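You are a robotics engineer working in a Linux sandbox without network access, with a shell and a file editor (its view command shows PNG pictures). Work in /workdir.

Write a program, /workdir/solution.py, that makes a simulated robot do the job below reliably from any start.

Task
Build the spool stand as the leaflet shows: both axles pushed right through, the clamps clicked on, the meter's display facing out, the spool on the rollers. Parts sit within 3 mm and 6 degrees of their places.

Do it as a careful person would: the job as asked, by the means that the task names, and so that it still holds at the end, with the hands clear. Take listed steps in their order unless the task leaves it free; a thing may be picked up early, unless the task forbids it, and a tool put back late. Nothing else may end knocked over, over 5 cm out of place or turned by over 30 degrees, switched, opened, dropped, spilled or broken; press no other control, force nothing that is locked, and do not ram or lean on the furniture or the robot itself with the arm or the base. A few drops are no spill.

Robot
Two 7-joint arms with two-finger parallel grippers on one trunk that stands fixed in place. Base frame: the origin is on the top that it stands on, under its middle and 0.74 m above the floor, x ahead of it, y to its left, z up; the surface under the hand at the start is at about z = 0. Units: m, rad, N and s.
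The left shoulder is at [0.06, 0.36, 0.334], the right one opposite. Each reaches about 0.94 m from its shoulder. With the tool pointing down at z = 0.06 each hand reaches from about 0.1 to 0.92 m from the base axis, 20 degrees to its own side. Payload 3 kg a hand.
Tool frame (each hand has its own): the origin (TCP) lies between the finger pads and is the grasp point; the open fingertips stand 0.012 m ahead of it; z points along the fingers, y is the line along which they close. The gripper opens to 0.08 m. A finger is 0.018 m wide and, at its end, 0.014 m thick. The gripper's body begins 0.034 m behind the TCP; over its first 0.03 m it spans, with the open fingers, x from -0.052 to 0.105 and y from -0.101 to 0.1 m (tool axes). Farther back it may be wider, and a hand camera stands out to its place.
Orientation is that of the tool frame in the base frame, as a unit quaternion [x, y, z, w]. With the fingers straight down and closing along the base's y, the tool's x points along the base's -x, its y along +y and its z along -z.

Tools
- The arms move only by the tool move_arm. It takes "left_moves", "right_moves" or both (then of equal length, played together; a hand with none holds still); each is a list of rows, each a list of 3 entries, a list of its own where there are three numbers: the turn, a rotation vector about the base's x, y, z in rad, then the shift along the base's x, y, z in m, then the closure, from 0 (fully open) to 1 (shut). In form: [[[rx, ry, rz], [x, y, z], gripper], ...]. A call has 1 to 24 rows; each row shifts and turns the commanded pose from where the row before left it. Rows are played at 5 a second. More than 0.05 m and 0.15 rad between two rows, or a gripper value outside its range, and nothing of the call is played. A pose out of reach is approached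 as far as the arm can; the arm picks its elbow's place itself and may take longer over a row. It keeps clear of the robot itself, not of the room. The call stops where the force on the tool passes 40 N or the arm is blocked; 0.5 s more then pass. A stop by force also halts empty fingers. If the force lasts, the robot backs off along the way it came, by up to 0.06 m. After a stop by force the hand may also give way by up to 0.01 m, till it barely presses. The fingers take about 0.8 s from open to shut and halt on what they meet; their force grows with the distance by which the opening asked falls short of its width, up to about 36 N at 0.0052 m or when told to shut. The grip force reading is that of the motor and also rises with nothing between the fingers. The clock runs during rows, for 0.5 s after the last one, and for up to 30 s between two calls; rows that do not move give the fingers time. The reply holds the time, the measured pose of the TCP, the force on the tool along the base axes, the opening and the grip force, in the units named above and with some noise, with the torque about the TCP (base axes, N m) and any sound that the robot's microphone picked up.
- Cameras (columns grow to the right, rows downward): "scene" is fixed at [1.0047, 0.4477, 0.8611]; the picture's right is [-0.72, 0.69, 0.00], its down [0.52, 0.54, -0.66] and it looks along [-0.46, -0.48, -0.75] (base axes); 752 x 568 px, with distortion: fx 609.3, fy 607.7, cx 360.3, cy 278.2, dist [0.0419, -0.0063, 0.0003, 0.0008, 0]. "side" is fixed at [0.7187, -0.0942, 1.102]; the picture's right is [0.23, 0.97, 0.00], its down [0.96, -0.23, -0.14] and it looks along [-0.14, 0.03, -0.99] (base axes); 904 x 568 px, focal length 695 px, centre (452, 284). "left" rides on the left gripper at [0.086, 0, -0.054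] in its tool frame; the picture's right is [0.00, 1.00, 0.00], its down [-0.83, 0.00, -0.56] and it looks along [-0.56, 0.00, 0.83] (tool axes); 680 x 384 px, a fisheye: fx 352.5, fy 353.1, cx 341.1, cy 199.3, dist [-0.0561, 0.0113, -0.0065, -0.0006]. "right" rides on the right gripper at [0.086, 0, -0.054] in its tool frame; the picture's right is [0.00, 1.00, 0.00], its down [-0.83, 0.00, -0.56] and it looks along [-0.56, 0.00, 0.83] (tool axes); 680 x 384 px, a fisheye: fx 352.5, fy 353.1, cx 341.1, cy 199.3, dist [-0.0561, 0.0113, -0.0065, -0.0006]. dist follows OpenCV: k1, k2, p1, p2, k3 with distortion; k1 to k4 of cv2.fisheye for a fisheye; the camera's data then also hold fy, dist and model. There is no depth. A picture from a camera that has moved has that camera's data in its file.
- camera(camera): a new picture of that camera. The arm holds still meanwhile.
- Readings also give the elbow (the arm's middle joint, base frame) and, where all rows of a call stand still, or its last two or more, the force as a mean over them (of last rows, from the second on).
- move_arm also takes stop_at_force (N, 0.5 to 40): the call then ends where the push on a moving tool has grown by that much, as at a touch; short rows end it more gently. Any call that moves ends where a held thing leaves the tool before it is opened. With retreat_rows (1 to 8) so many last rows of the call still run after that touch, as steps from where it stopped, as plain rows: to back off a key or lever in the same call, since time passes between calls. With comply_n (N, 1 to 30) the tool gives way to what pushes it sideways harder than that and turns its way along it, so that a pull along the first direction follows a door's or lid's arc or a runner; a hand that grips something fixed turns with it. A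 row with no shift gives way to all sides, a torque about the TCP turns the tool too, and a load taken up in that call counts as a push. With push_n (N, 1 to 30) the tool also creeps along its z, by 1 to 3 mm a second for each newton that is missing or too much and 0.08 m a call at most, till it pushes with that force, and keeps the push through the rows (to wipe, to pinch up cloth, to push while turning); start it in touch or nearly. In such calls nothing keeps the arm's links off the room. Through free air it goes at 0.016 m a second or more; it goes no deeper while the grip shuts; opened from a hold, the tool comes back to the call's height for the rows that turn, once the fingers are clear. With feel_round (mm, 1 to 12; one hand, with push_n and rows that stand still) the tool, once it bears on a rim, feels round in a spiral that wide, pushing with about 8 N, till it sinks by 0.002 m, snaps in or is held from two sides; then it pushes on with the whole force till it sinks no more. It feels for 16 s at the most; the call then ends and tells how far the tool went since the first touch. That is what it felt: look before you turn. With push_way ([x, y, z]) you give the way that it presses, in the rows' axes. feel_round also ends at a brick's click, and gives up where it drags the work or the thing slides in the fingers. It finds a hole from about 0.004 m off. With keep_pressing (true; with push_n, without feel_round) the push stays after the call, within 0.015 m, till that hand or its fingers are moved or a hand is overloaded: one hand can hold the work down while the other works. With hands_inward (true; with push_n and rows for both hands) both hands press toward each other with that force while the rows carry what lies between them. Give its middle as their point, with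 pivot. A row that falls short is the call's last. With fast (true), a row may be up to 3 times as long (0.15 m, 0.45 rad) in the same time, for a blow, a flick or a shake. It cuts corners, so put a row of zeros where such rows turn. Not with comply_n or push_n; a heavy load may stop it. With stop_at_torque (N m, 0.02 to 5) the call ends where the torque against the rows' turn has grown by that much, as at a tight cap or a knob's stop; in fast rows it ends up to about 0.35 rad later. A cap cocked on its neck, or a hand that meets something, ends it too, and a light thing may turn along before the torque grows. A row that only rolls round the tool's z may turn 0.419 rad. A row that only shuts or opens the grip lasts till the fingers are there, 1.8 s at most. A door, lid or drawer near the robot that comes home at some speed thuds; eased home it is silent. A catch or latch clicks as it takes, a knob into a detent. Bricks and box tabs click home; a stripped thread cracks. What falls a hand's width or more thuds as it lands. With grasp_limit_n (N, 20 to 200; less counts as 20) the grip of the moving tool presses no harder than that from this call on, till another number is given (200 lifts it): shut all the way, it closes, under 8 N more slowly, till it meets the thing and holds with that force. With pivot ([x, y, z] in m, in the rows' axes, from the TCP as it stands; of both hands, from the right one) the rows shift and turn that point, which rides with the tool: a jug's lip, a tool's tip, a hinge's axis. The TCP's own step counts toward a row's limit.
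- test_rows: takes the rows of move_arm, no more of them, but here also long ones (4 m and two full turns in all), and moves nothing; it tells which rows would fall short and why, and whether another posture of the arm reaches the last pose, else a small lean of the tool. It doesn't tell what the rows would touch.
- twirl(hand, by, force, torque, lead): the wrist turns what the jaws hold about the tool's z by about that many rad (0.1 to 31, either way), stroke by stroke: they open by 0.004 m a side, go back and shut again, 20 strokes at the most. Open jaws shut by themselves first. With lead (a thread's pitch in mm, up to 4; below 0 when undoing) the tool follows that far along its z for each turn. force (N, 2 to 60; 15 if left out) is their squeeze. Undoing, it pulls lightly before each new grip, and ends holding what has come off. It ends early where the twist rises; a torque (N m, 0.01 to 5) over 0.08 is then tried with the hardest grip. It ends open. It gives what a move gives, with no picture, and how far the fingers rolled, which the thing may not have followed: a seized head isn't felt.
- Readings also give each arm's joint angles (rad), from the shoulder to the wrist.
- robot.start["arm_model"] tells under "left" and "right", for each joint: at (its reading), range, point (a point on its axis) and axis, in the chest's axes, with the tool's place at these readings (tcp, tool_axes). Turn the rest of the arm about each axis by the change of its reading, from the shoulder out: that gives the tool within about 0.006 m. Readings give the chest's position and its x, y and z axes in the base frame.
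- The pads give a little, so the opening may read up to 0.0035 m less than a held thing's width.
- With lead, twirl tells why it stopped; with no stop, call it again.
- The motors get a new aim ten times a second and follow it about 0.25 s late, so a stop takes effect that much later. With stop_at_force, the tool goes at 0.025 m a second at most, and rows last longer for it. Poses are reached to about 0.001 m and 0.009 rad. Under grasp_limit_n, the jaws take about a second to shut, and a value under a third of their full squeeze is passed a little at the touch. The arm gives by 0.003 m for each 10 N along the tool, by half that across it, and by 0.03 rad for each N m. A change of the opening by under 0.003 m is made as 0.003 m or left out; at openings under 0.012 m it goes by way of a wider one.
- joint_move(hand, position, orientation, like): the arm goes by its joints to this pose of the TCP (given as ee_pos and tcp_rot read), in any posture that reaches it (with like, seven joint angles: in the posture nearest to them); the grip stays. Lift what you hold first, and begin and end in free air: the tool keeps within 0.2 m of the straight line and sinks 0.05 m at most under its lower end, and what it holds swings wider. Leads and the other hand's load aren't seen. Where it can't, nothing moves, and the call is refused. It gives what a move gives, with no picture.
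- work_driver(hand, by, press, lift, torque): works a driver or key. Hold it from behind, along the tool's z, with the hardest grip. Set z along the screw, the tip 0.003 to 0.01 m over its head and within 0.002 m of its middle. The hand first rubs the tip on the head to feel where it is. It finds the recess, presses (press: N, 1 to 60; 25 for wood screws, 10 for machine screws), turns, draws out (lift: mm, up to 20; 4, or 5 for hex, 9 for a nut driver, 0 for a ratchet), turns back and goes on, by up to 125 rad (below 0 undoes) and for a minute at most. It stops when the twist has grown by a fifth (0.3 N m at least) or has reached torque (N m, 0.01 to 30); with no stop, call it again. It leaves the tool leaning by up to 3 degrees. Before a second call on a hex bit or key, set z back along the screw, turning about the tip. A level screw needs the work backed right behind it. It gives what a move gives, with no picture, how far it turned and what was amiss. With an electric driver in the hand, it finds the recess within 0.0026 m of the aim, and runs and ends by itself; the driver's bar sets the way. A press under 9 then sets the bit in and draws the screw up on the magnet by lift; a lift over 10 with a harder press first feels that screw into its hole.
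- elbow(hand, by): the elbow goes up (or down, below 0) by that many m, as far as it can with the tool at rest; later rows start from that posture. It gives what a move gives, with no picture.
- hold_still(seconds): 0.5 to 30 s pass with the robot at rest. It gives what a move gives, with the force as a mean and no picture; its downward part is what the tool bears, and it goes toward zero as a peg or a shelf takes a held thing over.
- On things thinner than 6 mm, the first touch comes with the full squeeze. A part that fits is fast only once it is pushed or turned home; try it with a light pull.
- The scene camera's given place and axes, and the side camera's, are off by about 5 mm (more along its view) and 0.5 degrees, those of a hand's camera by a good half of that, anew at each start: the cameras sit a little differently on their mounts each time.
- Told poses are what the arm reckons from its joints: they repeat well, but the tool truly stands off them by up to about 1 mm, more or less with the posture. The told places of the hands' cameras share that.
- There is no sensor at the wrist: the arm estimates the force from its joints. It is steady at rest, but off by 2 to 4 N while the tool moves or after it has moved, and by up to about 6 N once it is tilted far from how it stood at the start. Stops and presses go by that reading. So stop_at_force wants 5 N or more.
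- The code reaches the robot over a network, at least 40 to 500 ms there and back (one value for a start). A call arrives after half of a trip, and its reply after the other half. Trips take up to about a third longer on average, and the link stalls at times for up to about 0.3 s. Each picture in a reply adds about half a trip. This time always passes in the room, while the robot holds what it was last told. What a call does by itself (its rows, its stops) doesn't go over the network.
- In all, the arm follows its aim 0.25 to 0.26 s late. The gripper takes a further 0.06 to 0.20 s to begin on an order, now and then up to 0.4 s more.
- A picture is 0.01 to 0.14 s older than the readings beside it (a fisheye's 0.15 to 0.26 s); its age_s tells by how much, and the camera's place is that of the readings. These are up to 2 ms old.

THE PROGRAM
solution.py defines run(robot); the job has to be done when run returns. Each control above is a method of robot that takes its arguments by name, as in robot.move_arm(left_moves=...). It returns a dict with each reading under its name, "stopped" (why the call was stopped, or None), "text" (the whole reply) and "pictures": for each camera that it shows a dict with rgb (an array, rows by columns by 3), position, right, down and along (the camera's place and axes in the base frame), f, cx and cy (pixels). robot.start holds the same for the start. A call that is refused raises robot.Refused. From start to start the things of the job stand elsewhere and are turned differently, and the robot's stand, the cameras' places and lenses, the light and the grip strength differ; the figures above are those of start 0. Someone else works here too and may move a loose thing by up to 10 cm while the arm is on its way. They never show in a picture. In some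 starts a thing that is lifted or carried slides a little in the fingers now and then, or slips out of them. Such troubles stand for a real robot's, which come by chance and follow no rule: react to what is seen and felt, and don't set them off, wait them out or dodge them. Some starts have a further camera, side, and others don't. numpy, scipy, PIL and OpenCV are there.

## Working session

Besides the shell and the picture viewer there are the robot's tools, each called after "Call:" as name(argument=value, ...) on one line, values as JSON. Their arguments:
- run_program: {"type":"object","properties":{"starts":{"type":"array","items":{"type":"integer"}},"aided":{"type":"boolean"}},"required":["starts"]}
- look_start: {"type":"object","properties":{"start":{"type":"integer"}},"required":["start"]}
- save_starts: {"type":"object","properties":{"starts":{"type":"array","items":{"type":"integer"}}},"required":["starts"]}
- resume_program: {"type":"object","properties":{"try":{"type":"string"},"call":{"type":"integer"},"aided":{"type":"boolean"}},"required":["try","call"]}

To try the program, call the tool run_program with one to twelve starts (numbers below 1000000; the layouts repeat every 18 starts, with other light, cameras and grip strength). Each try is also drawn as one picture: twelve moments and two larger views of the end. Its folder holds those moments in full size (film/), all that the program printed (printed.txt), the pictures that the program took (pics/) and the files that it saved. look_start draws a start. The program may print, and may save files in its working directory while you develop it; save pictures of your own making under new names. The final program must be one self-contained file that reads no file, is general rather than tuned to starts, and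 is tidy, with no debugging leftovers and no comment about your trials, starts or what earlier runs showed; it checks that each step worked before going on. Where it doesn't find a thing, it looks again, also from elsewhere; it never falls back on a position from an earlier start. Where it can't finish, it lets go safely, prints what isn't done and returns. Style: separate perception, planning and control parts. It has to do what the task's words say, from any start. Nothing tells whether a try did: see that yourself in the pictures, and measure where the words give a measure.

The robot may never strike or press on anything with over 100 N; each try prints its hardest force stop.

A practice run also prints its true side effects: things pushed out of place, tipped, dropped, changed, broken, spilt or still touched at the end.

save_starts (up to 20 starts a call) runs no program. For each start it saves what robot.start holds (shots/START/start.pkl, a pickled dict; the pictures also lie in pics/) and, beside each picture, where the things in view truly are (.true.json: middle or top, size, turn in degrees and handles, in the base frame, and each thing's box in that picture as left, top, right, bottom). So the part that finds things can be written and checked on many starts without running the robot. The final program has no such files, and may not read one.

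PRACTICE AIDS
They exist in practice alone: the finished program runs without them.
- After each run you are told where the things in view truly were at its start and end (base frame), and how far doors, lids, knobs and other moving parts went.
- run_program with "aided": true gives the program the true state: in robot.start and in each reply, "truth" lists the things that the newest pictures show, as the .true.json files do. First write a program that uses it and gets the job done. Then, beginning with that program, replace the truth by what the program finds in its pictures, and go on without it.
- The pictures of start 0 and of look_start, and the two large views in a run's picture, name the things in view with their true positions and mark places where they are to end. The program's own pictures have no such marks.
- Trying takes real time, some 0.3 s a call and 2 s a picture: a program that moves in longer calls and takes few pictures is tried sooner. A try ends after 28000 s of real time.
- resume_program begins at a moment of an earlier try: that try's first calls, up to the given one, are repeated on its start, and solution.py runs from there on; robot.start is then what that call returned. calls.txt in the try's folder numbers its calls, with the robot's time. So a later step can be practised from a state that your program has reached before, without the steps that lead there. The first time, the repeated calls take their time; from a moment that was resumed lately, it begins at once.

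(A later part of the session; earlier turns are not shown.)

```bash
cd /workdir && cat src/50_scene.py
```

```text
# ---------------------------------------------------------------------------------------------
# Perception: what is where
# ---------------------------------------------------------------------------------------------

# How far a held part may have slid (mm across and along the fingers) and swung (degrees), and how much better it
# must then fit the picture.
SLIDES = [(1, 1, 0.3, 0.0), (1.2, 1.5, 1.5, 0.04), (1, 7, 0.5, 0.08), (2, 5, 4, 0.11), (9, 9, 18, 0.2)]


NOTE = lambda *a: None
def find_mount(shots):
    """How a hand's camera sits off its told place, from pictures of its open jaws and the tool's poses."""
    pictures = [Picture(data) for data, _ in shots]
    for picture, (_, tool) in zip(pictures, shots):
        picture.pose = invert(tool) @ picture.pose
    pads, _ = fit_edges(Body(PADS, np.eye(4)), pictures, [Body(BETWEEN_PADS, np.eye(4))], (2.5, 2.5, 2.5, .1, .1, .1))
    return invert(pictures[0].pose) @ invert(pads) @ pictures[0].pose


@dataclass(eq=False)
class Part(Body):
    kind: Kind
    step: Step = None
    held: bool = False
    display_seen: bool = False
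    missed: tuple = ()
    rests: tuple = ()

    @property
    def oriented(self):
        """Whether it is known which way round the part is."""
        return self.display_seen or self.kind is not METER


def levelled(kind, pose, within, rests=None):
    """The pose set level if it is close to a way of lying on level ground, else None."""
    ups = [pose[:3, :3] @ alike @ unit(rest) for alike in kind.alike for rest in rests or kind.rests]
    tilt = swing(highest((up[2], up) for up in ups), Z)
    return moved(pose, rotation=tilt, about=carry(pose, kind.shape.middle)) if np.linalg.norm(tilt) < within else None


def nearest_alike(kind, pose, wanted):
    """Of the poses in which a part looks and fits as in a given one, the one turned least from `wanted`."""
    return highest((np.trace(wanted[:3, :3].T @ pose[:3, :3] @ alike), pose @ make_pose(rotation=alike))
                   for alike in kind.alike)


def askew(kind, pose, wanted):
    """The rotation vector by which a part is turned from a pose; a round part's turn about its axis doesn't count."""
    pose = nearest_alike(kind, pose, wanted)
    return swing(wanted[:3, 1], pose[:3, 1]) if kind.round else turn_between(wanted, pose)


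def squared(kind, pose, board):
    """A pose in which a round part's free turn about its axis is set by the board's axes."""
    axis = pose[:3, 1]
    across = unit(np.cross(axis, board[:3, 1] if abs(axis[2]) > 0.7 else Z))
    return make_pose(pose[:3, 3], np.column_stack([across, axis, np.cross(across, axis)])) if kind.round else pose


def brightness(body, picture, others):
    """The median brightness of as much of a body as a picture shows."""
    pixels = picture.project(body.wire[picture.shows(body.wire, others)])
    return np.median(sample(picture.rgb, pixels[None])) if len(pixels) else np.nan


def display_contrast(pose, picture, others):
    """How much brighter a picture shows the meter's display than the frame round it; 0 if it shows too little."""
    face = np.roll(flat_grid(np.arange(-23, 24), np.arange(1, 32), 6.9), 1, -1).reshape(-1, 3) * MM
    lit = (np.abs(face - DISPLAY[1]) < DISPLAY[2]).all(1)
    face = carry(pose, face)
    shown = picture.shows(face, others)
    if pose[:3, 0] @ unit(picture.eye - face.mean(0)) < 0.25 or min((shown & lit).sum(), (shown & ~lit).sum()) < 100:
        return 0.0
    light = np.log(sample(picture.rgb, picture.project(face[None]))[0, :, 1] + 5)
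    return float(light[shown & lit].mean() - light[shown & ~lit].mean())


def orient_meter(meter, picture, others):
    """Turns the meter's pose the way round in which a picture shows its display, if it does."""
    middle = METER.shape.middle * (0, 1, 1)
    poses = [meter.pose @ make_pose(middle - flip @ middle, flip) for flip in both_ends(turns(X, 2))]
    contrasts = [display_contrast(pose, picture, others) for pose in poses]
    NOTE("display", meter, meter.pose, max(contrasts), contrasts)
    if max(contrasts) > 0.3:
        meter.pose, meter.display_seen = poses[np.argmax(contrasts)], True
    elif meter.pose[2, 0] > 0.8:
        meter.pose = poses[1]


class Scene:
    """The bench and the parts on it, as the pictures have shown them."""

    def __init__(self, pictures):
        self.board = find_board(pictures)
        self.leaflet = []
        self.parts = []
        self.lost = []
        self.refuted = []

    @property
    def cradles(self):
        return [Body(shape, self.board @ make_pose(place[:3, 3] * (1, 1, 0))) for _, shape, place in CRADLES]

    @property
    def base(self):
        return next((part for part in self.parts if part.kind is BASE), None)

    @property
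    def seated(self):
        return [part for part in self.parts if part.step]

    def loose(self, kind):
        return [part for part in self.parts if part.kind is kind and not part.step]

    def holds(self, step):
        """Whether a step's part sits in the stand."""
        return any(part.step is step for part in self.parts)

    def missing(self, kind):
        """How many parts of a kind have not been found."""
        return (kind is BASE) + sum(step.kind is kind for step in STEPS) - sum(part.kind is kind for part in self.parts)

    def bodies(self, *without):
        fixtures = [Body(LABEL, self.board), Body(WALL, self.board), Body(TRUNK, np.eye(4)), *self.cradles]
        return [body for body in (*fixtures, *self.leaflet, *self.parts) if body not in without]

    def obstacles(self, *without):
        """What a hand has to keep clear of."""
        held = [part for part in self.parts if part.held]
        return [Body(BOARD, self.board), *self.bodies(*without, *held)]

    def ground(self, point):
        return BOARD_TOP * covers(BOARD, self.board, point)

    def views(self, pictures, part=None):
        """The pictures' evidence about a known part, or about things that are not known yet."""
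        for picture in pictures:
            if picture.classes is None:
                picture.classes = classify(picture, self.board)
        return [Evidence(picture, self.bodies(part), part is None) for picture in pictures]

    def quality(self, body, found, views):
        """How sure it is that a body is there, from its colours and the share of its edges found; sure over 0."""
        middle = body.middle
        in_reach = covers(BENCH, self.board, middle) and TRUNK.distance(middle[None])[0] > 0.04 and middle[0] > 0.05
        colours = standing_out(body, views) if in_reach else -1
        return min(colours - 0.15, found - 0.4) + (colours + found - 1) / 4 - 0.15 * self.refutations(body)

    def refutations(self, body):
        """How often a closer look has not borne out such a body in that place."""
        return sum(body.shape is other.shape and distance(body.pose, other.pose) < 8 * MM for other in self.refuted)

    def unsupported(self, body):
        """By how much a body hangs in the air or sticks in other things."""
        return abs(clearance([body], self.obstacles(), 0.03))

    def matches(self, kind, place, views, tumbled):
        """Bodies of a kind near a place that fit the pictures, each with its quality."""
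        poses = tumbled_poses(kind, place) if tumbled else resting_poses(kind, place, self.ground(place), kind.rests)
        for pose in match_colours(kind, poses, views, tumbled):
            if standing_out(Body(kind.shape, pose), views) > -0.1:
                spread = (3, 3, 3, *(4 + 3 * tumbled,) * 3)
                pose, found = self.fit(kind, pose, [view.picture for view in views], self.bodies(), spread)
                body = Body(kind.shape, pose)
                doubt = tumbled and 0.05 + 30 * max(0.0, self.unsupported(body) - 3 * MM)
                yield self.quality(body, found, views) - doubt, body

    def candidates(self, kind, pictures, count, around=None):
        """Up to `count` poses of things of a kind that are not known yet: lying level, or round a place in any way."""
        views, scored, chosen = self.views(pictures), [], {}
        places = [(place, False) for place in likely_places(kind, views, self.board, 2 * count + 4, around)]
        if around is not None:
            places = places[:3] + [(place, True) for place in likely_places(kind, views, self.board, 2, around, True)]
        for place, tumbled in places:
            sure = [body for body, quality in chosen.items() if quality > 0.35 + 0.2 * tumbled]
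            near = [view for view in views if view.picture.shows(place[None], view.known)[0] or tumbled]
            near = sorted(near, key=lambda view: np.linalg.norm(view.picture.eye - place))[:3]
            if len(sure) >= count or not near or any(body.gap_to_points(place[None], 1) < 8 * MM for body in sure):
                continue
            scored += self.matches(kind, place, near, tumbled)
            chosen = {}
            for quality, body in sorted(scored, key=lambda pair: -pair[0]):
                if quality > 0 and len(chosen) < count and not any(body.overlaps(other) for other in chosen):
                    chosen[body] = quality
        NOTE and [NOTE("found", Part(kind.shape, body.pose, kind), body.pose, quality, around) for body, quality in chosen.items()]
        return [body.pose for body in chosen]

    @staticmethod
    def fit(kind, pose, pictures, others, spread):
        pose, found = fit_edges(Body(kind.shape, pose), pictures, others, spread)
        level = levelled(kind, pose, 6 * DEG)
        if level is not None:
            level, found_level = fit_edges(Body(kind.shape, level), pictures, others, (1, 1, 1, 0.1, 0.1, 1))
            if found_level > found - 0.08:
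                return level, found_level
        return pose, found

    def search(self, kind, pictures, around=None):
        """Adds the parts of a kind that are still missing, as far as the pictures show them."""
        poses = self.candidates(kind, pictures, self.missing(kind), around) if self.missing(kind) and pictures else []
        self.parts += [Part(kind.shape, pose, kind) for pose in poses]
        return bool(poses)

    def search_stand(self, pictures):
        """Looks for the base, with all that sits in it, anywhere in the pictures."""
        stand, solids = [self.base, *self.seated], {}
        for part in stand:
            shift = np.array(part.step.place if part.step else 0) * MM
            for colour, group in part.shape.by_colour.items():
                solids.setdefault(colour, []).extend((axis, centre + shift, half) for axis, centre, half in group)
        self.parts = [part for part in self.parts if part not in stand]
        poses = self.candidates(Kind("stand", Shape(3.0, **solids), [Z], [np.eye(3)]), pictures, 1)
        self.parts += stand
        for pose in poses:
            self.move_stand(pose)
        return bool(poses)

    def search_leaflet(self, pictures):
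        self.leaflet = []
        for pose in self.candidates(FIGURE, pictures, 1):
            frame = make_pose(carry(pose, FIGURE.shape.middle))
            pose, _ = fit_edges(Body(SHEET, pose), pictures, self.bodies(), (4, 4, 1, 0.3, 0.3, 4), frame)
            self.leaflet = [Body(LEAFLET, pose)]

    def search_all(self, pictures):
        """Looks for everything that is missing, the most telling things first."""
        self.board, _ = fit_edges(Body(BOARD, self.board), pictures, self.parts, (5, 5, 0.1, 0.01, 0.01, 0.6))
        if not self.leaflet:
            self.search_leaflet(pictures)
        for kind in KINDS:
            self.search(kind, pictures)

    def forget(self, part):
        self.parts.remove(part)
        self.lost.append(part)

    def cradle_place(self, kind, pose, within):
        """The place in a cradle that a part is within so many mm and twice as many degrees of, or None."""
        for place in (self.board @ place for held, _, place in CRADLES if held is kind):
            if distance(place, pose) < within * MM and np.linalg.norm(askew(kind, pose, place)) < 2 * within * DEG:
                return place
        return None

    def bedded(self, kind, pose, eye):
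        """The pose set exactly into a cradle or on the ground, as seen from an eye, if it is close to that."""
        place = self.cradle_place(kind, pose, 9)
        if place is not None:
            poses = [(moved(pose, rotation=-askew(kind, pose, place)), (place - pose)[2, 3])]
        else:
            poses = [(level, max(self.ground(corner) - corner[2] for corner in Body(kind.shape, level).corners))
                     for rest in kind.rests if (level := levelled(kind, pose, 7 * DEG, [rest])) is not None]
        ray = carry(pose, kind.shape.middle) - eye
        poses = [(-rise, moved(level, rise * ray / ray[2])) for level, rise in poses if -9 * MM < rise < 12 * MM]
        return highest(poses) if poses else None

    def confirm(self, part, pictures, spread):
        """Fits a loose part anew, from the last picture if it lies level; if it doesn't show there, it is forgotten."""
        others = self.bodies(part)
        pose, found = fit_edges(part, pictures, others, (spread,) * 6)
        sunk = min(corner[2] - self.ground(corner) for corner in Body(part.shape, pose).corners) < -3 * MM
        fits = [(found - 0.15 - 0.15 * sunk, (pose, found))]
        for start, share in ((pose, 0.5), (part.pose, 1)):
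            if (start := self.bedded(part.kind, start, pictures[-1].eye)) is not None:
                freedom = np.array([1, 1, 0, 0, 0, 1]) * spread * share + (0, 0, 0.2, 0.05, 0.05, 0)
                fit = fit_edges(Body(part.shape, start), pictures[-1:], others, freedom)
                fits.append((fit[1], fit))
        pose, found = highest(fits)
        colours = agreement(Body(part.shape, pose), self.views(pictures[-1:], part))
        NOTE("confirm", part, pose, found, (colours, pose is not fits[0][1][0]))
        if found < (0.45 if self.refutations(part) else 0.57) or colours < 0.15:
            self.forget(part)
            self.refuted.append(part)
            raise Trouble(f"the {part.kind.name} is not where it was")
        part.pose, place = pose, self.cradle_place(part.kind, pose, 4)
        if place is not None:
            self.board = moved(self.board, (pose - place)[:3, 3] * (1, 1, 0))

    def seat(self, step):
        """The pose in which a step's part is to end."""
        place = np.array(step.place) * MM
        seat = self.base.pose @ make_pose(place)
        cheeks = [nearest_alike(CHEEK, part.pose, seat) @ make_pose(place - np.array(part.step.place) * MM)
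                  for part in self.seated if part.kind is CHEEK and part.step.place[1] * place[1] >= 0]
        if cheeks and any(step.follows):
            shift = np.mean([carry(invert(seat), cheek[:3, 3]) for cheek in cheeks], axis=0) * step.follows
            seat = moved(seat @ make_pose(shift), rotation=turn_between(seat, cheeks[0]) * Z * (len(cheeks) == 1))
        return seat

    def misfit(self, part, step):
        """How far a part is from its seat: in mm along the way that it goes in and across that, and in degrees."""
        seat = self.base.pose @ make_pose(np.array(step.place) * MM)
        offset = carry(invert(seat), part.pose[:3, 3]) / MM
        turned = np.linalg.norm(askew(part.kind, part.pose, seat)) / DEG
        return -offset @ step.way, np.linalg.norm(np.cross(offset, step.way)), turned

    def way_out(self, part):
        """The shift that frees a loose part: upward, but an axle whose tip is in the stand is drawn out."""
        for seat in (self.seat(step) for step in STEPS if step.kind is part.kind is AXLE):
            x, y, z = carry(invert(seat) @ part.pose, AXLE.shape.low * Y) / MM
            if np.hypot(x, z) < 7 and -60 < y < 44:
                return seat[:3, 1] * (50 - y) * MM
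        return 0.02 * Z

    def move_stand(self, pose):
        before, self.base.pose = self.base.pose, levelled(BASE, pose, np.pi)
        for part in self.seated:
            part.pose = self.base.pose @ invert(before) @ part.pose

    def follow_stand(self, pictures):
        """Fits the base anew, and the cheeks within their play; tells whether the pictures show it there."""
        base = self.base
        pose, found = fit_edges(base, pictures, self.bodies(base), (3, 3, 1.5, 0.2, 0.2, 2))
        NOTE("stand", base, pose, found, 0)
        if found < 0.5:
            return False
        self.move_stand(pose)
        for cheek in (part for part in self.seated if part.kind is CHEEK):
            seat = self.seat(cheek.step)
            pose, found = fit_edges(Body(cheek.shape, seat), pictures, self.bodies(cheek), (.7, .7, .1, .1, .1, .5))
            NOTE("cheek", cheek, pose, found, invert(seat) @ pose)
            cheek.pose = pose if found > 0.4 else cheek.pose
        return True

    def put(self, part, step):
        part.step, part.pose = step, nearest_alike(part.kind, self.seat(step), part.pose)
        self.parts = [other for other in self.parts if other is not part] + [part]

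    def in_place(self, part, step, leeway=0.0):
        """Whether a part is in a step's place, give or take so many mm more than a picture can tell."""
        along, across, turned = self.misfit(part, step)
        NOTE("misfit", part, part.pose, 0, (along, across, turned))
        return (abs(along + step.beyond / 2) < 4 + leeway and across < 4 + leeway / 3
                and turned < 4 + 0.07 / part.shape.radius and part.oriented)

    def fit_load(self, part, picture, tool):
        """Fits a held part anew; that it has slid or swung between the pads is believed only on clear evidence."""
        views = self.views([picture], part)
        for _ in range(2):
            fits, before = [], part.corners
            for across, along, swung, doubt in SLIDES:
                pose, found = fit_edges(part, [picture], self.bodies(part), (across, 0.4, along, 0.3, swung, 0.5), tool)
                body = Body(part.shape, pose)
                colours, stuck = agreement(body, views), body.gap([self.base], MM) < -2 * MM
                NOTE("load", part, pose, found, colours)
                found = np.clip(found, 0 if doubt else 0.4, 1.05 - doubt)
                fits.append((found + colours / 2 - doubt * (1 + 2 * stuck), pose))
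            NOTE("held", part, highest(fits), int(np.argmax([f[0] for f in fits])), part.pose)
            part.pose = highest(fits)
            if np.linalg.norm(part.corners - before, axis=1).max() < 4 * MM:
                break

    def fit_axle(self, axle, picture):
        """Fits a seated axle anew; gives by how many mm it stands out."""
        seat = self.seat(axle.step)
        pose, found = fit_edges(Body(axle.shape, seat), [picture], self.bodies(axle), (0.7, 2, 0.3, 0.1, 0.1, 0.3), seat)
        axle.pose = pose if found > 0.5 else seat
        NOTE("axle", axle, axle.pose, found, self.misfit(axle, axle.step))
        return self.misfit(axle, axle.step)[0]

    def fit_seated(self, part, step, picture):
        """Whether a picture shows a part in its place: the meter with its display out, a roller darker than the base."""
        others = self.bodies(part)
        part.pose = nearest_alike(part.kind, self.seat(step), part.pose)
        part.pose, found = fit_edges(part, [picture], others, (1.5, 1.5, 2, 1.5, 1.5, 1.5))
        part.display_seen = part.kind is METER and display_contrast(part.pose, picture, others) > 0.3
        colours = agreement(part, self.views([picture], part))
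        NOTE("seated", part, part.pose, found, (colours, part.display_seen))
        if part.kind is ROLLER and brightness(part, picture, others) > 0.6 * brightness(self.base, picture, self.seated):
            return False
        return colours > 0 and found + colours > 1.2 and self.in_place(part, step)
```

```bash
cd /workdir && cat src/20_kit.py; cat src/80_control.py
```

```text
# ---------------------------------------------------------------------------------------------
# The kit, the bench and the hand
# ---------------------------------------------------------------------------------------------

@dataclass
class Grip:
    """Where a part may be pinched: a spot (mm), the closing axis, the width there, how far the TCP may stay
    behind the spot, how little the grip is liked, and the room that the open jaws leave on each side."""
    spot: tuple
    axis: np.ndarray
    width: float
    backs: tuple
    cost: float = 0.0
    room: float = 9.0


@dataclass(eq=False)
class Kind:
    """A kind of part, whose frame is parallel to the base's when it is seated.

    It can lie with any of `rests` up, looks and fits the same under the rotations `alike`, and is
    looked for by the colours in `tells`, or else by the first of its colours.
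    """
    name: str
    shape: Shape
    rests: list
    alike: list
    grips: list = ()
    tells: tuple = ()

    @property
    def round(self):
        return len(self.alike) > 2

    @cached_property
    def mark(self):
        """The piece of it that it is looked for by."""
        return Shape(**{colour: self.shape.by_colour[colour] for colour in self.tells or self.shape.colours[:1]})


def turns(axis, count):
    return [turn(axis * 2 * np.pi * k / count) for k in range(count)]


def both_ends(rotations):
    return [rotation @ flip for rotation in rotations for flip in turns(Z, 2)]


def cheek_solids():
    solids = [box(-60, 60, -6, 6, 0, 20), box(-12.7, 12.7, -6, 6, 20, 23)]
    for s in SIGNS:
        solids += [box(s * 12.7, s * 28.4, -6, 6, 20, 37), box(s * 51.6, s * 60, -6, 6, 20, 37),
                   box(s * 28.4, s * 51.6, -4.4, 4.4, 20, 23)]
        for side in SIGNS:
            solids += [box(s * x0, s * x1, side * 4.4, side * 6, 20, top)
                       for x0, x1, top in ((28.4, 34.5, 37), (34.5, 45.5, 28), (45.5, 51.6, 37))]
    return solids


def base_solids():
    solids = [box(-97.5, 97.5, -57.6, 57.6, 0.8, 9.4), *tray(0, 0, 15.3, 19.3, 2.1, 10, 17.8),
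              *tray(83, 0, 8.1, 25.1, 2.2, 10, 18.5), *tray(-85, 0, 7, 7, 2.2, 10, 26.9)]
    for side in SIGNS:
        solids += tray(0, side * 36, 61.2, 7.2, 2, 10, 22.5)
        for x in (-40, 40):
            solids += [box(x + x0, x + x1, side * 11, side * 17, 10, top)
                       for x0, x1, top in ((-15.7, -12.65, 47), (-12.65, 12.65, 31.7), (12.65, 15.7, 47))]
    return solids


BASE = Kind("base", Shape(3.0, grey=base_solids()), [Z], [np.eye(3)])
CARTRIDGE = Kind(
    "cartridge", Shape(orange=[box(-13.9, 13.9, -17.9, 17.9, 0, 25.3)], grey=[box(-14, 14, -18, 18, 25.3, 28)]),
    [Z, X, Y, -Z], turns(Z, 2),
    [Grip((0, 0, 20), Y, 36, (7, 3)), Grip((0, 0, 14), Z, 28, (0, 6), 2),
     *(Grip((0, 0, z), axis, width, (0, 7), 2) for z in (4, 14) for axis, width in ((X, 28), (Y, 36)))],
    ("orange", "grey"))
CHEEK = Kind(
    "cheek", Shape(blue=cheek_solids()), [Z, Y, -Z], turns(Z, 2),
    [*(Grip((x, 0, 29), Y, 12, (8,)) for x in (-40, 40)), *(Grip((x, 0, 12), Y, 12, (0, 8), 3) for x in (-40, 0, 40)),
     *(Grip((x, 0, 18.5), Z, 37, (0, 8, 11), 2) for x in (-54, -21, 21, 54)), Grip((0, 0, 11.5), Z, 23, (8, 11), 2, 5),
     *(Grip((s * 36.35, 0, 34.5), X, 47.3, (4, 8), 4, 5) for s in SIGNS)])
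BEARING = Kind(
    "bearing", Shape(1.2, steel=[cylinder(1, 11, -3.42, 3.42), cylinder(1, 5.8, -3.6, 3.6)],
                     red=[cylinder(1, 8.8, -3.51, 3.51)]),
    [Z, Y], both_ends(turns(Y, 24)),
    [Grip((0, 0, 0), Y, 7, (13.5,)), *(Grip((0, 0, 0), r @ X, 22, (4, 9.5, 11.2), 3) for r in turns(Y, 12)[:6])],
    ("steel", "red"))
ROLLER = Kind(
    "roller", Shape(dark=[cylinder(1, 12, -26, 26), *(cylinder(1, 16, s * 26, s * 29) for s in SIGNS)]),
    [Z, Y], both_ends(turns(Y, 24)),
    [*(Grip((0, y, 0), r @ X, 24, (4,), abs(y) / 4) for y in (0, -14, 14) for r in turns(Y, 24)[:12]),
     Grip((0, 0, 0), Y, 58, (0, 8), 3)])
AXLE = Kind(
    "axle", Shape(steel=[cylinder(1, 4.0, -46, 42), cylinder(1, 2.8, -51, -46)],
                  red=[cylinder(1, 9, 42.6, 57.4), cylinder(1, 8.4, 42, 58)]),
    [Z, Z + 0.056 * Y], turns(Y, 24),
    [Grip((0, 53.5, 0), r @ X, 18, (3, 5)) for r in turns(Y, 24)[:12]] + [Grip((0, 10, 0), X, 7.6, (3, 7), 3)],
    ("red",))
CLAMP = Kind(
    "clamp", Shape(yellow=[box(-60, 60, -6, 6, 20, 28), box(-27, 27, -6, 6, 12, 20), box(-12, 12, -6, 6, 0, 12),
                           *(box(s * 54, s * 60, -6, 6, 12, 20) for s in SIGNS)]),
    [Z, Y, -Z], turns(Z, 2),
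    [Grip((0, 0, 22), Y, 12, (4,)), Grip((0, 0, 6), Y, 12, (0, 7), 3),
     Grip((0, 0, 14), Z, 28, (0, 7.5), 2), *(Grip((x, 0, 24), Z, 8, (0, 7.5), 2) for x in (-40, 40)),
     Grip((0, 0, 1), X, 24, (7.5,), 4), Grip((0, 0, 9), X, 54, (7.5,), 4),
     *(Grip((x, 0, 24), Y, 12, (2, 7), 4) for x in (-52, 52))])
GUIDE = Kind(
    "guide", Shape(green=[box(-6, 6, -6, 6, 0, 68), cylinder(0, 12, -6, 6, (0, 0, 68))]),
    [Z, X, Y + 0.088 * Z], turns(Z, 2),
    [Grip((0, 0, 68), X, 12, (3,)), Grip((0, 0, 68), Y, 24, (3, 7.5), 1),
     *(Grip((0, 0, z), axis, 12, (0, 7.5), 2) for z in (20, 44) for axis in (X, Y))])
DISPLAY = box(5.5, 7, -20.4, 20.4, 11, 30.3)
METER = Kind(
    "meter", Shape(dark=[box(-7, 6, -24, 24, 0, 32)], display=[DISPLAY]),
    [Z, X, -X, -Z, Y], [np.eye(3)],
    [Grip((0, 0, 22), X, 14, (4,)), Grip((0, 0, 22), Y, 48, (4,), 1), *(Grip((0, 0, z), Y, 48, (6.5, 11), 2) for z in (3, 17)),
     *(Grip((0, y, 16), Z, 32, (0, 6.5), 1) for y in (-10, 0, 10)),
     *(Grip((0, y, 22), X, 14, (4,), 1) for y in (-14, 14))])
SPOOL = Kind(
    "spool", Shape(3.0, 26, purple=[cylinder(1, 62, -19.5, 19.5)], grey=[cylinder(1, 70, s * 19.5, s * 22) for s in SIGNS]),
    [Z, Y], both_ends(turns(Y, 24)), [Grip((0, 0, 0), Y, 44, (50,), room=13), Grip((48, 0, 0), X, 44, (19,), 6)],
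    ("purple", "grey"))
KINDS = (SPOOL, BASE, CHEEK, CLAMP, GUIDE, AXLE, CARTRIDGE, ROLLER, METER, BEARING)


@dataclass(eq=False)
class Step:
    """A step of the leaflet: a part's place in the base's frame (mm) and how it goes in.

    It goes in along `way` at `pace` mm a row, and is guided over the last `depth` mm. It is let go `drop` mm
    short of its place, or up to `slack` mm earlier if it meets a force of `touch` N; one that has to bear on a stop
    is pushed up to `beyond` mm further, and one that `clicks` is pressed home. `follows` marks the axes along which
    the place moves with the cheeks, which have play in their slots. It is best checked from the sides in `shows_from`.
    """
    kind: Kind
    place: tuple
    depth: float
    drop: float = 0.5
    follows: tuple = (0, 0, 0)
    way: tuple = (0, 0, -1)
    clicks: bool = False
    pace: float = 2.0
    touch: float = 8.0
    slack: float = 3.2
    beyond: float = 0.0
    shows_from: tuple = ()

    @property
    def rise(self):
        """How far over its place the part is held to be seen together with the stand."""
        return (min(self.depth, 28) + 12) * MM


STEPS = [
    Step(CARTRIDGE, (0, 0, 10), 7.5, shows_from=(X, -X)),
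    *(Step(CHEEK, (0, y, 10), 12.8) for y in (36, -36)),
    *(Step(BEARING, (x, y, 44), 14, 3.5, (1, 1, 0), slack=4) for y in (36, -36) for x in (-40, 40)),
    *(Step(ROLLER, (x, 0, 43.4), 28, 2, (0, 1, 0)) for x in (-40, 40)),
    *(Step(AXLE, (x, 0, 43.6), 93, 0.3, (1, 1, 0), (0, -1, 0), pace=1.5, touch=5, slack=2, beyond=2) for x in (-40, 40)),
    *(Step(CLAMP, (0, y, 35.6), 11.5, 2.5, (1, 1, 0), clicks=True) for y in (36.8, -36.8)),
    Step(GUIDE, (-85, 0, 10), 16.6),
    Step(METER, (83, 0, 10), 8.5, shows_from=(X,)),
    Step(SPOOL, (0, 0, 115), 10, slack=2.5),
]

# The ground beside the stand that the axles are pushed in over, in the base's frame.
LANE = Shape(20.0, anything=[box(-70, 70, 57, 180, 0, 20)])

# The leaflet lies on a wedge and leans back by 30 degrees; it is found by the figure at its lower right.
SHEET = Shape(10.0, anything=[box(-3, 0, -210, 210, 0, 297)])
LEAFLET = Shape(10.0, anything=[box(-back, 0, -211, 211, low, 297) for back, low in ((25, 0), (65, 25), (128, 55))])
FIGURE = Kind("leaflet", Shape(purple=[box(-1, 0, 90, 163, 32, 56)], grey=[box(-1, 0, 50, 203, 0, 7)],
                               yellow=[box(-1, 0, 90, 163, z, z + 8) for z in (19, 61)]),
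              [X + 1.732 * Z], [np.eye(3)])

# The kit board, its label, the wall at the end of the bench with its bins, and the bench's top, in the board's frame.
BOARD = Shape(8.0, anything=[box(-160, 160, -440, 440, 0, 8)])
BOARD_TOP = 8 * MM
LABEL = Shape(10.0, steel=[box(128, 156, -425, -295, 7, 8)])
WALL = Shape(40.0, anything=[box(-700, 90, -760, -605, 0, 1000), box(-700, -90, -605, -510, 398, 530)])
BENCH = Shape(100.0, anything=[box(-300, 204, -595, 590, -30, 0)])


def forks(ys, inner, seat, top):
    """Forks that a rod lies in."""
    return [box(x0, x1, y - 2.5, y + 2.5, 8, z) for y in ys
            for x0, x1, z in ((-inner - 3, -inner, top), (-inner, inner, seat), (inner, inner + 3, top))]


# The board's cradles: the kind that they hold, their shape, and the places (mm) of the parts in them.
CRADLES = [(kind, Shape(board=solids), make_pose(np.array(place) * MM)) for kind, solids, places in (
    (CHEEK, tray(0, 0, 61.5, 7.2, 2, 8, 18), [(70, y, 8) for y in (-395, -333)]),
    (CLAMP, tray(0, 0, 13, 7.2, 2, 8, 18), [(-85, y, 8) for y in (-395, -333)]),
    (BEARING, tray(0, 0, 12, 4.3, 2, 8, 18), [(x, y, 19) for x in (40, 110) for y in (-255, -195)]),
    (ROLLER, forks((-14, 14), 12.6, 14, 25), [(x, -225, 26) for x in (-120, -50)]),
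    (AXLE, forks((-28, 30), 4.5, 17, 23.5), [(x, 228, 21) for x in (55, 115)]),
    (GUIDE, tray(0, 0, 7, 7, 2, 8, 22), [(-60, -125, 8)]),
    (SPOOL, tray(0, 0, 32, 24, 3, 8, 21), [(-70, 330, 80)])) for place in places]

# The robot's post and the columns of its arms, in the base frame.
TRUNK = Shape(20.0, anything=[cylinder(2, 48, 0, 170), cylinder(2, 25, 0, 350, (-25, 0, 0)), *(
    cylinder(2, radius, 0, top, (60, s * 360, 0)) for s in SIGNS for radius, top in ((98, 150), (75, 400)))])

# The tool's frame: fingers down, the hand camera's place, and the way in which it sees best.
DOWN = np.diag([-1.0, 1.0, -1.0])
CAMERA = np.array([86, 0, -54]) * MM
SIGHT = turn(-27 * DEG * Y) @ Z
WIDEST = 80
PADS = Shape(1.0, dark=[box(-8.5, 8.7, s * 40, s * 49.3, -5.5, 9.5) for s in SIGNS])
BETWEEN_PADS = Shape(anything=[box(-10, 10, -42, 42, -8, 11)])
HAND_BODY = Shape(4.0, anything=[
    box(-24, 24, -101, 101, -44, -34), box(-33, 33, -103, 103, -100, -44), box(-53, -30, -22, 22, -90, -42),
    box(68, 111, -24, 24, -94, -43), box(30, 75, -18, 18, -104, -60), cylinder(2, 52, -230, -100)])


@lru_cache(maxsize=None)
def fingers_shape(opening):
    """The fingers in the tool's frame, with the jaws so many mm apart."""
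    return Shape(4.0, anything=[box(-half, half, s * opening / 2, s * (opening / 2 + out), z0, z1) for s in SIGNS
                                for half, out, z0, z1 in ((9, 14.2, -6, 12), (9.5, 20, -15, -6), (10.5, 26.5, -36, -15))])


@lru_cache(maxsize=None)
def hand_shape(opening):
    return Shape(4.0, anything=fingers_shape(opening).by_colour["anything"] + HAND_BODY.by_colour["anything"])


# ---------------------------------------------------------------------------------------------
# Control
# ---------------------------------------------------------------------------------------------

def tool_at_start(robot, side):
    return make_pose(robot.start[f"{side}_ee_pos"], Rotation.from_quat(robot.start[f"{side}_tcp_rot"]).as_matrix())


class Blocked(Trouble):
    """An arm can't get to where it is sent."""


class Slip(Trouble):
    """A part has left the hand."""

    def __init__(self, part):
        super().__init__(f"the {part.kind.name} slipped out of the hand")
        self.part = part


class Arm:
    """One arm with its gripper and camera, and the part that it holds."""

    def __init__(self, robot, side):
        start = robot.start
        self.robot, self.side, self.reply = robot, side, start
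        chest = make_pose(start["chest position"], Rotation.from_matrix(start["chest axes"]).as_matrix().T)
        self.chain = Chain(start["arm_model"][side], chest)
        self.aim, self.opening, self.mount = self.pose, WIDEST, np.eye(4)
        self.load, self.grasp, self.misses, self.snaps, self.parked = None, None, 0, 0, False

    def read(self, name):
        return np.array(self.reply[f"{self.side}_{name}"])

    @property
    def pose(self):
        return make_pose(self.read("ee_pos"), Rotation.from_quat(self.read("tcp_rot")).as_matrix())

    @property
    def joints(self):
        return self.read("joint angles")

    @property
    def width(self):
        return float(self.read("grip_width")) / MM

    @property
    def holds(self):
        """Whether the jaws stand as far apart as the grasp is wide."""
        return 0.6 * self.grasp.grip.width < self.width < self.grasp.grip.width + 3

    def bodies(self, pose):
        """The hand and its load with the tool at a pose."""
        hand = Body(hand_shape(round(max(self.width, self.opening))), pose)
        return [hand, Body(self.load.shape, pose @ invert(self.grasp.pose))] if self.load else [hand]

    def ask(self, name, **arguments):
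        try:
            return getattr(self.robot, name)(**arguments)
        except self.robot.Refused as refusal:
            raise Trouble(f"the robot refused: {refusal}") from refusal

    def command(self, name, **arguments):
        self.reply = self.ask(name, **arguments)
        self.snaps += "snap" in self.reply["text"]

    def rehearse(self, poses):
        """Makes sure that the robot could take the tool through poses."""
        poses = [self.aim, *poses[::-1][::1 + len(poses) // 24][::-1]]
        rows = [[turn_between(start, end).tolist(), (end - start)[:3, 3].tolist(), 1 - self.opening / WIDEST]
                for start, end in zip(poses, poses[1:])]
        if "would fall short" in self.ask("test_rows", **{f"{self.side}_moves": rows})["text"]:
            raise Blocked(f"the {self.side} arm would fall short")

    def raise_elbow(self):
        self.command("elbow", hand=self.side, by=0.3)

    def photograph(self):
        return self.ask("camera", camera=self.side)["pictures"][self.side]

    def look(self):
        return Picture(self.photograph(), self.mount, [Body(fingers_shape(round(self.width)), self.pose)])

    def play(self, poses, step=0.045, wait=0, touch=None):
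        """Moves the tool through poses. With `touch` (N) it stops at a touch, and tells whether it got through."""
        rows, closure = [], 1 - self.opening / WIDEST
        for start, end in zip([self.aim, *poses], poses):
            rotation, shift = turn_between(start, end), (end - start)[:3, 3]
            count = int(np.ceil(max(np.linalg.norm(shift) / step, np.linalg.norm(rotation) / 0.14) - 1e-6))
            rows += [[(rotation / count).tolist(), (shift / count).tolist(), closure] for _ in range(count)]
        rows += [[[0, 0, 0], [0, 0, 0], closure]] * wait
        stopped, options, self.parked = None, {"stop_at_force": touch} if touch else {}, False
        while rows and not stopped:
            self.command("move_arm", **{f"{self.side}_moves": rows[:24]}, **options)
            rows, stopped = rows[24:], self.reply["stopped"]
        self.aim = poses[-1] if len(poses) else self.aim
        fell_short = distance(self.aim, self.pose) > 0.02
        if stopped or fell_short:
            self.aim = self.pose
        if self.load:
            self.load.pose = self.pose @ invert(self.grasp.pose)
            if not self.holds or "left the tool" in (stopped or ""):
                part, self.load = self.load, None
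                raise Slip(part)
        if stopped and not (touch and "as much as was asked" in stopped):
            raise Blocked(f"the {self.side} arm was {stopped}")
        if fell_short and not stopped:
            raise Blocked(f"the {self.side} arm fell short")
        return not stopped

    def shift(self, vector, **options):
        return self.play([moved(self.aim, vector)], **options)

    def settle(self, goal, way, within):
        """Corrects the aim until the tool and its load read as being in line with a pose."""
        marks = carry(invert(self.pose), self.load.corners) if self.load else np.zeros((1, 3))
        for _ in range(5):
            shift, rotation = (goal - self.pose)[:3, 3], turn_between(self.pose, goal)
            if np.linalg.norm(np.cross(carry(goal, marks) - carry(self.pose, marks), way), axis=1).max() < within:
                return
            rotation *= np.abs(rotation) > 0.35 * DEG
            self.play([moved(self.aim, 0.8 * (shift - way * (shift @ way)), 0.6 * rotation)], wait=1)

    def set_jaws(self, opening):
        self.opening = opening
        self.play([], wait=2)

    def take(self, part, grasp, twist=0.0):
        """Closes in on a part from a little way back, and grips it, which turns it by the twist."""
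        goal, opening = moved(part.pose @ grasp.pose, rotation=twist * Z), self.opening
        self.play([backed(goal, 0.03)], step=0.01, wait=1)
        self.settle(goal, goal[:3, 2], 0.7 * MM)
        self.shift(goal[:3, 2] * (goal[:3, 2] @ (goal - self.pose)[:3, 3]), step=0.004, wait=1, touch=8)
        if distance(self.pose, goal) < 3.5 * MM:
            part.pose = goal @ invert(grasp.pose)
            self.grasp = grasp.as_measured(part, self.pose)
            self.set_jaws(0)
            if self.holds:
                self.load, self.misses = part, 0
                part.held, part.missed = True, ()
                return
        part.missed += (goal,)
        self.let_go(opening)
        raise Trouble(f"the {self.side} hand missed the {part.kind.name}")

    def push(self, goal, way, step):
        """Pushes the load along a way, as a step asks; tells whether the tool got to its goal."""
        def short():
            return way @ (goal - self.pose)[:3, 3] / MM

        self.shift((short() + step.beyond) * MM * way, step=step.pace * MM, wait=1, touch=step.touch)
        NOTE("push", self.load, self.load.pose, short(), (self.reply["stopped"], self.read("force"), invert(goal) @ self.pose))
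        return short() < step.slack

    def press(self):
        """Presses the load down firmly, and eases off again."""
        self.shift(-18 * MM * Z, step=1.5 * MM, touch=28)
        NOTE("click", self.load, self.load.pose, self.snaps, (self.reply["stopped"], self.read("force")))
        self.play([self.pose], wait=1)

    def let_go(self, opening):
        """Opens the jaws and draws back along the fingers."""
        if self.load:
            self.load.held, self.load = False, None
        self.set_jaws(opening)
        self.shift(-0.045 * self.aim[:3, 2], step=0.012, wait=2)
```

```bash
cd /workdir && python dev/story.py 039_start36 1 2>&1 | head -60; cat dev/build.sh; cat dev/notes.py | head -60
```

```text
   56 confirm cheek 0.93 0.94 T[ 550 -343   27] y90 t0 e[ 0.3 -0.7 -0.5]
   60 confirm cheek 0.76 0.98 T[ 550 -343   27] y90 t0 e[-0.2 -0.1 -0.5]
   65 grip r Y12 spot(-40, 0, 29) pose[-40.   0.  37. 180.   0.   0.]
   67 drop 0
   67 trouble the cheek slipped out of the hand
   70 seated cheek 0.54  T[510 -39  49] y90 t0 e[-8.5 61.3 -9.7]
   76 seated cheek 0.38  T[510 -39  49] y90 t0 e[-12.9  65.2 -17.9]
   101 found cheek 0.56  T[510 -39  49] y90 t0 e[ -0.5   4.7 -16.5]
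   104 confirm cheek 0.97 1.00 T[510 -39  49] y90 t0 e[ 1.9 -0.  -7.4]
   104 misfit [ 41.8  16.  178.1]
   111 confirm cheek 0.79 0.81 T[510 -39  49] y90 t0 e[ 0.3 -1.   1.2]
   111 trouble the cheek has moved
   117 confirm cheek 0.71 0.78 T[510 -39  49] y90 t0 e[ 0.7 -0.4 -1. ]
   117 misfit [ 48.3  14.3 178.1]
   124 confirm cheek 0.79 0.95 T[510 -39  49] y90 t0 e[ 0.8 -0.4 -1.1]
   129 grip l Y12 spot(0, 0, 12) pose[-0.  0.  4.  0. -0.  0.]
   133 held cheek 0.00  T[501 132 210] y180 t90 e[-1.1  0.2 -0. ]
   138 hand cheek 0.48  T[501 132 210] y180 t90 e[-0.8 -0.9 -1.5]
   147 grip r Y12 spot(40, 0, 29) pose[  41.    0.   37.   -0. -180.   -0.]
   152 held cheek 0.00  T[497  25  62] y-90 t179 e[2.5 0.1 0.5]
   155 push 13.3 [ 0.  -0.5  1.6]
   159 push 13.4 [0.5 0.5 3. ]
   166 push 13.2 [-0.4 -1.   1.7]
   173 push 1.2 [ 1.8 -0.7  4.3]
   174 held cheek 0.00  T[499  26  37] y-90 t179 e[3.1 0.  1.7]
   174 misfit [1.9 3.1 0.8]
   177 seated cheek 0.40  T[500  26  37] y-90 t180 e[ 0.8 -0.3  0.4]
   177 misfit [0.7 1.4 1.1]
#!/bin/bash
# build.sh [final]  : concatenates src/*.py (+ dev hooks unless 'final') into solution.py
cd /workdir
if [ "$1" = final ]; then cat src/*.py | grep -v '^ *NOTE' > solution.py
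else cat src/*.py dev/hooks.py ${1:+dev/$1} > solution.py; fi
python -m py_compile solution.py && wc -l solution.py
"""notes.py RUN [kinds/whats filter] [-p idx,idx] : prints notes with errors against the truth; draws pictures"""
import sys; sys.path.insert(0,'/workdir/dev')
from load import *
def fmt(x):
    if isinstance(x,(float,np.floating)): return '%.2f'%x
    if isinstance(x,np.ndarray): return str(np.round(six(x),1)) if x.shape==(4,4) else str(np.round(x,2))
    if isinstance(x,(tuple,list)): return '('+' '.join(fmt(y) for y in x)+')'
    return str(x)[:60]
def truth_err(log,i,kind,pose):
    if kind is None or pose is None or kind not in KIND: return None
    while i>0 and log[i][0]!='camera': i-=1
    m=carry(pose,KIND[kind].shape.middle); T=[t for t in (log[i][2].get('truth') or []) if kind_of(t)==kind]
    if not T: return None
    t=min(T,key=lambda t:np.linalg.norm(np.array(t['centre'])-m)); return (m-t['centre'])*1000
def picture_at(log,notes,i):
    while log[i][0]!='camera': i-=1
    side=log[i][1]['camera']; ms=[n[3] for n in notes if n[1]=='mount' and n[5]==side and n[0]<=max(i,25)]
    return Picture(unpack(log[i][2])['pictures'][side],ms[-1] if ms else np.eye(4))
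if __name__=='__main__':
    log,notes=runlog(sys.argv[1]); a=sys.argv[2:]
    if a and a[0]=='-p':
        ims=[]; labs=[]
        for i in map(int,a[1].split(',')):
            ns=[n for n in notes if n[0]==i and n[2] in KIND and n[1] not in('misfit',)]
            last={}
            for n in ns: last[(n[1],n[2],len(last) if n[1]=='cheek' else 0)]=Body(KIND[n[2]].shape,n[3])
            ims.append(overlay(picture_at(log,notes,i),list(last.values()) if len(a)<3 else [])); labs.append(i)
        sheet(ims,2,labels=labs)
    else:
        lo,hi=0,1e9
        if a and ':' in a[0]: lo,hi=map(int,a.pop(0).split(':'))
        for i,what,kind,pose,x,y in notes:
            if lo<=i<=hi and (what not in('go','mount','cheek','load','state') and not a or what in a or kind in a and what not in('cheek',)):
                e=truth_err(log,i,kind,pose) if what not in('push','click','misfit') else None
                print(i,what,kind or '', (str(np.round(six(pose),1)) if what in('stand','mount') else ''),fmt(x),fmt(y),'' if e is None else 'err '+str(np.round(e,1)))
```

```bash
cd /workdir && export OMP_NUM_THREADS=1 && python dev/notes.py 039_start36 -p 104,117,124,133,152,177 && python dev/notes.py 039_start36 95:180 cheek | head -40
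```

```text
101 found cheek  0.56 [ 0.54 -0.03  0.03] err [ -0.5   4.7 -16.5]
104 confirm cheek  0.97 (1.00 False) err [ 1.9 -0.  -7.4]
104 misfit cheek  0 (41.83 65.46 178.14) 
104 misfit cheek  0 (41.83 16.03 178.14) 
111 confirm cheek  0.79 (0.81 False) err [ 0.3 -1.   1.2]
117 confirm cheek  0.71 (0.78 False) err [ 0.7 -0.4 -1. ]
117 misfit cheek  0 (48.29 65.49 178.07) 
117 misfit cheek  0 (48.29 14.30 178.07) 
124 confirm cheek  0.79 (0.95 False) err [ 0.8 -0.4 -1.1]
133 load cheek  0.83 1.00 err [-1.1  0.2 -0. ]
133 load cheek  0.83 1.00 err [-1.1  0.3 -0. ]
133 load cheek  0.83 1.00 err [-1.1  0.4 -0. ]
133 load cheek  0.83 0.99 err [-1.1  0.4 -0. ]
133 load cheek  0.83 1.00 err [-1.1  0.4 -0. ]
133 held cheek  0 [501.4 150.  210.3  81.4 -46.3  46.9] err [-1.1  0.2 -0. ]
138 hand cheek  0.48 0 err [-0.8 -0.9 -1.5]
152 load cheek  0.35 1.00 err [2.5 0.1 0.5]
152 load cheek  0.38 0.93 err [4.6 0.4 2.7]
152 load cheek  0.40 0.93 err [1.4 0.3 4. ]
152 load cheek  0.41 0.92 err [5.4 0.3 2.8]
152 load cheek  0.43 0.62 err [13.4 -0.5 12.6]
152 held cheek  0 [498.7  25.   43.9   0.4   0.  180. ] err [2.5 0.1 0.5]
155 push cheek  13.26 (stopped in row 6 (right hand): the force on the tool changed [ 0.  -0.5  1.6] [  0.3  -0.4 -13.3   0.1  -0.2  -0.2]) 
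159 push cheek  13.36 (stopped in row 5 (right hand): the force on the tool changed [0.5 0.5 3. ] [  0.8   0.2 -13.4  -0.2   0.1  -0.2]) 
166 push cheek  13.16 (stopped in row 5 (right hand): the force on the tool changed [-0.4 -1.   1.7] [  0.6  -0.5 -13.2  -0.1  -0.2   0.2]) 
173 push cheek  1.16 (None [ 1.8 -0.7  4.3] [ 2.1 -0.6 -1.2  0.4  0.1  0.2]) 
174 load cheek  0.34 0.99 err [3.1 0.  1.7]
174 load cheek  0.34 0.98 err [3.5 0.  1.7]
174 load cheek  0.39 0.91 err [ 2.6 -0.2  6. ]
174 load cheek  0.40 0.91 err [1.1 0.2 4.8]
174 load cheek  0.39 0.97 err [ 6.7 -0.   2. ]
174 held cheek  0 [501.3  26.3  19.8  -0.2  -0.6 179.5] err [3.1 0.  1.7]
174 misfit cheek  0 (1.88 3.11 0.82) 
177 seated cheek  0.40 (1.00 False) err [ 0.8 -0.3  0.4]
177 misfit cheek  0 (0.70 1.43 1.08) 
```

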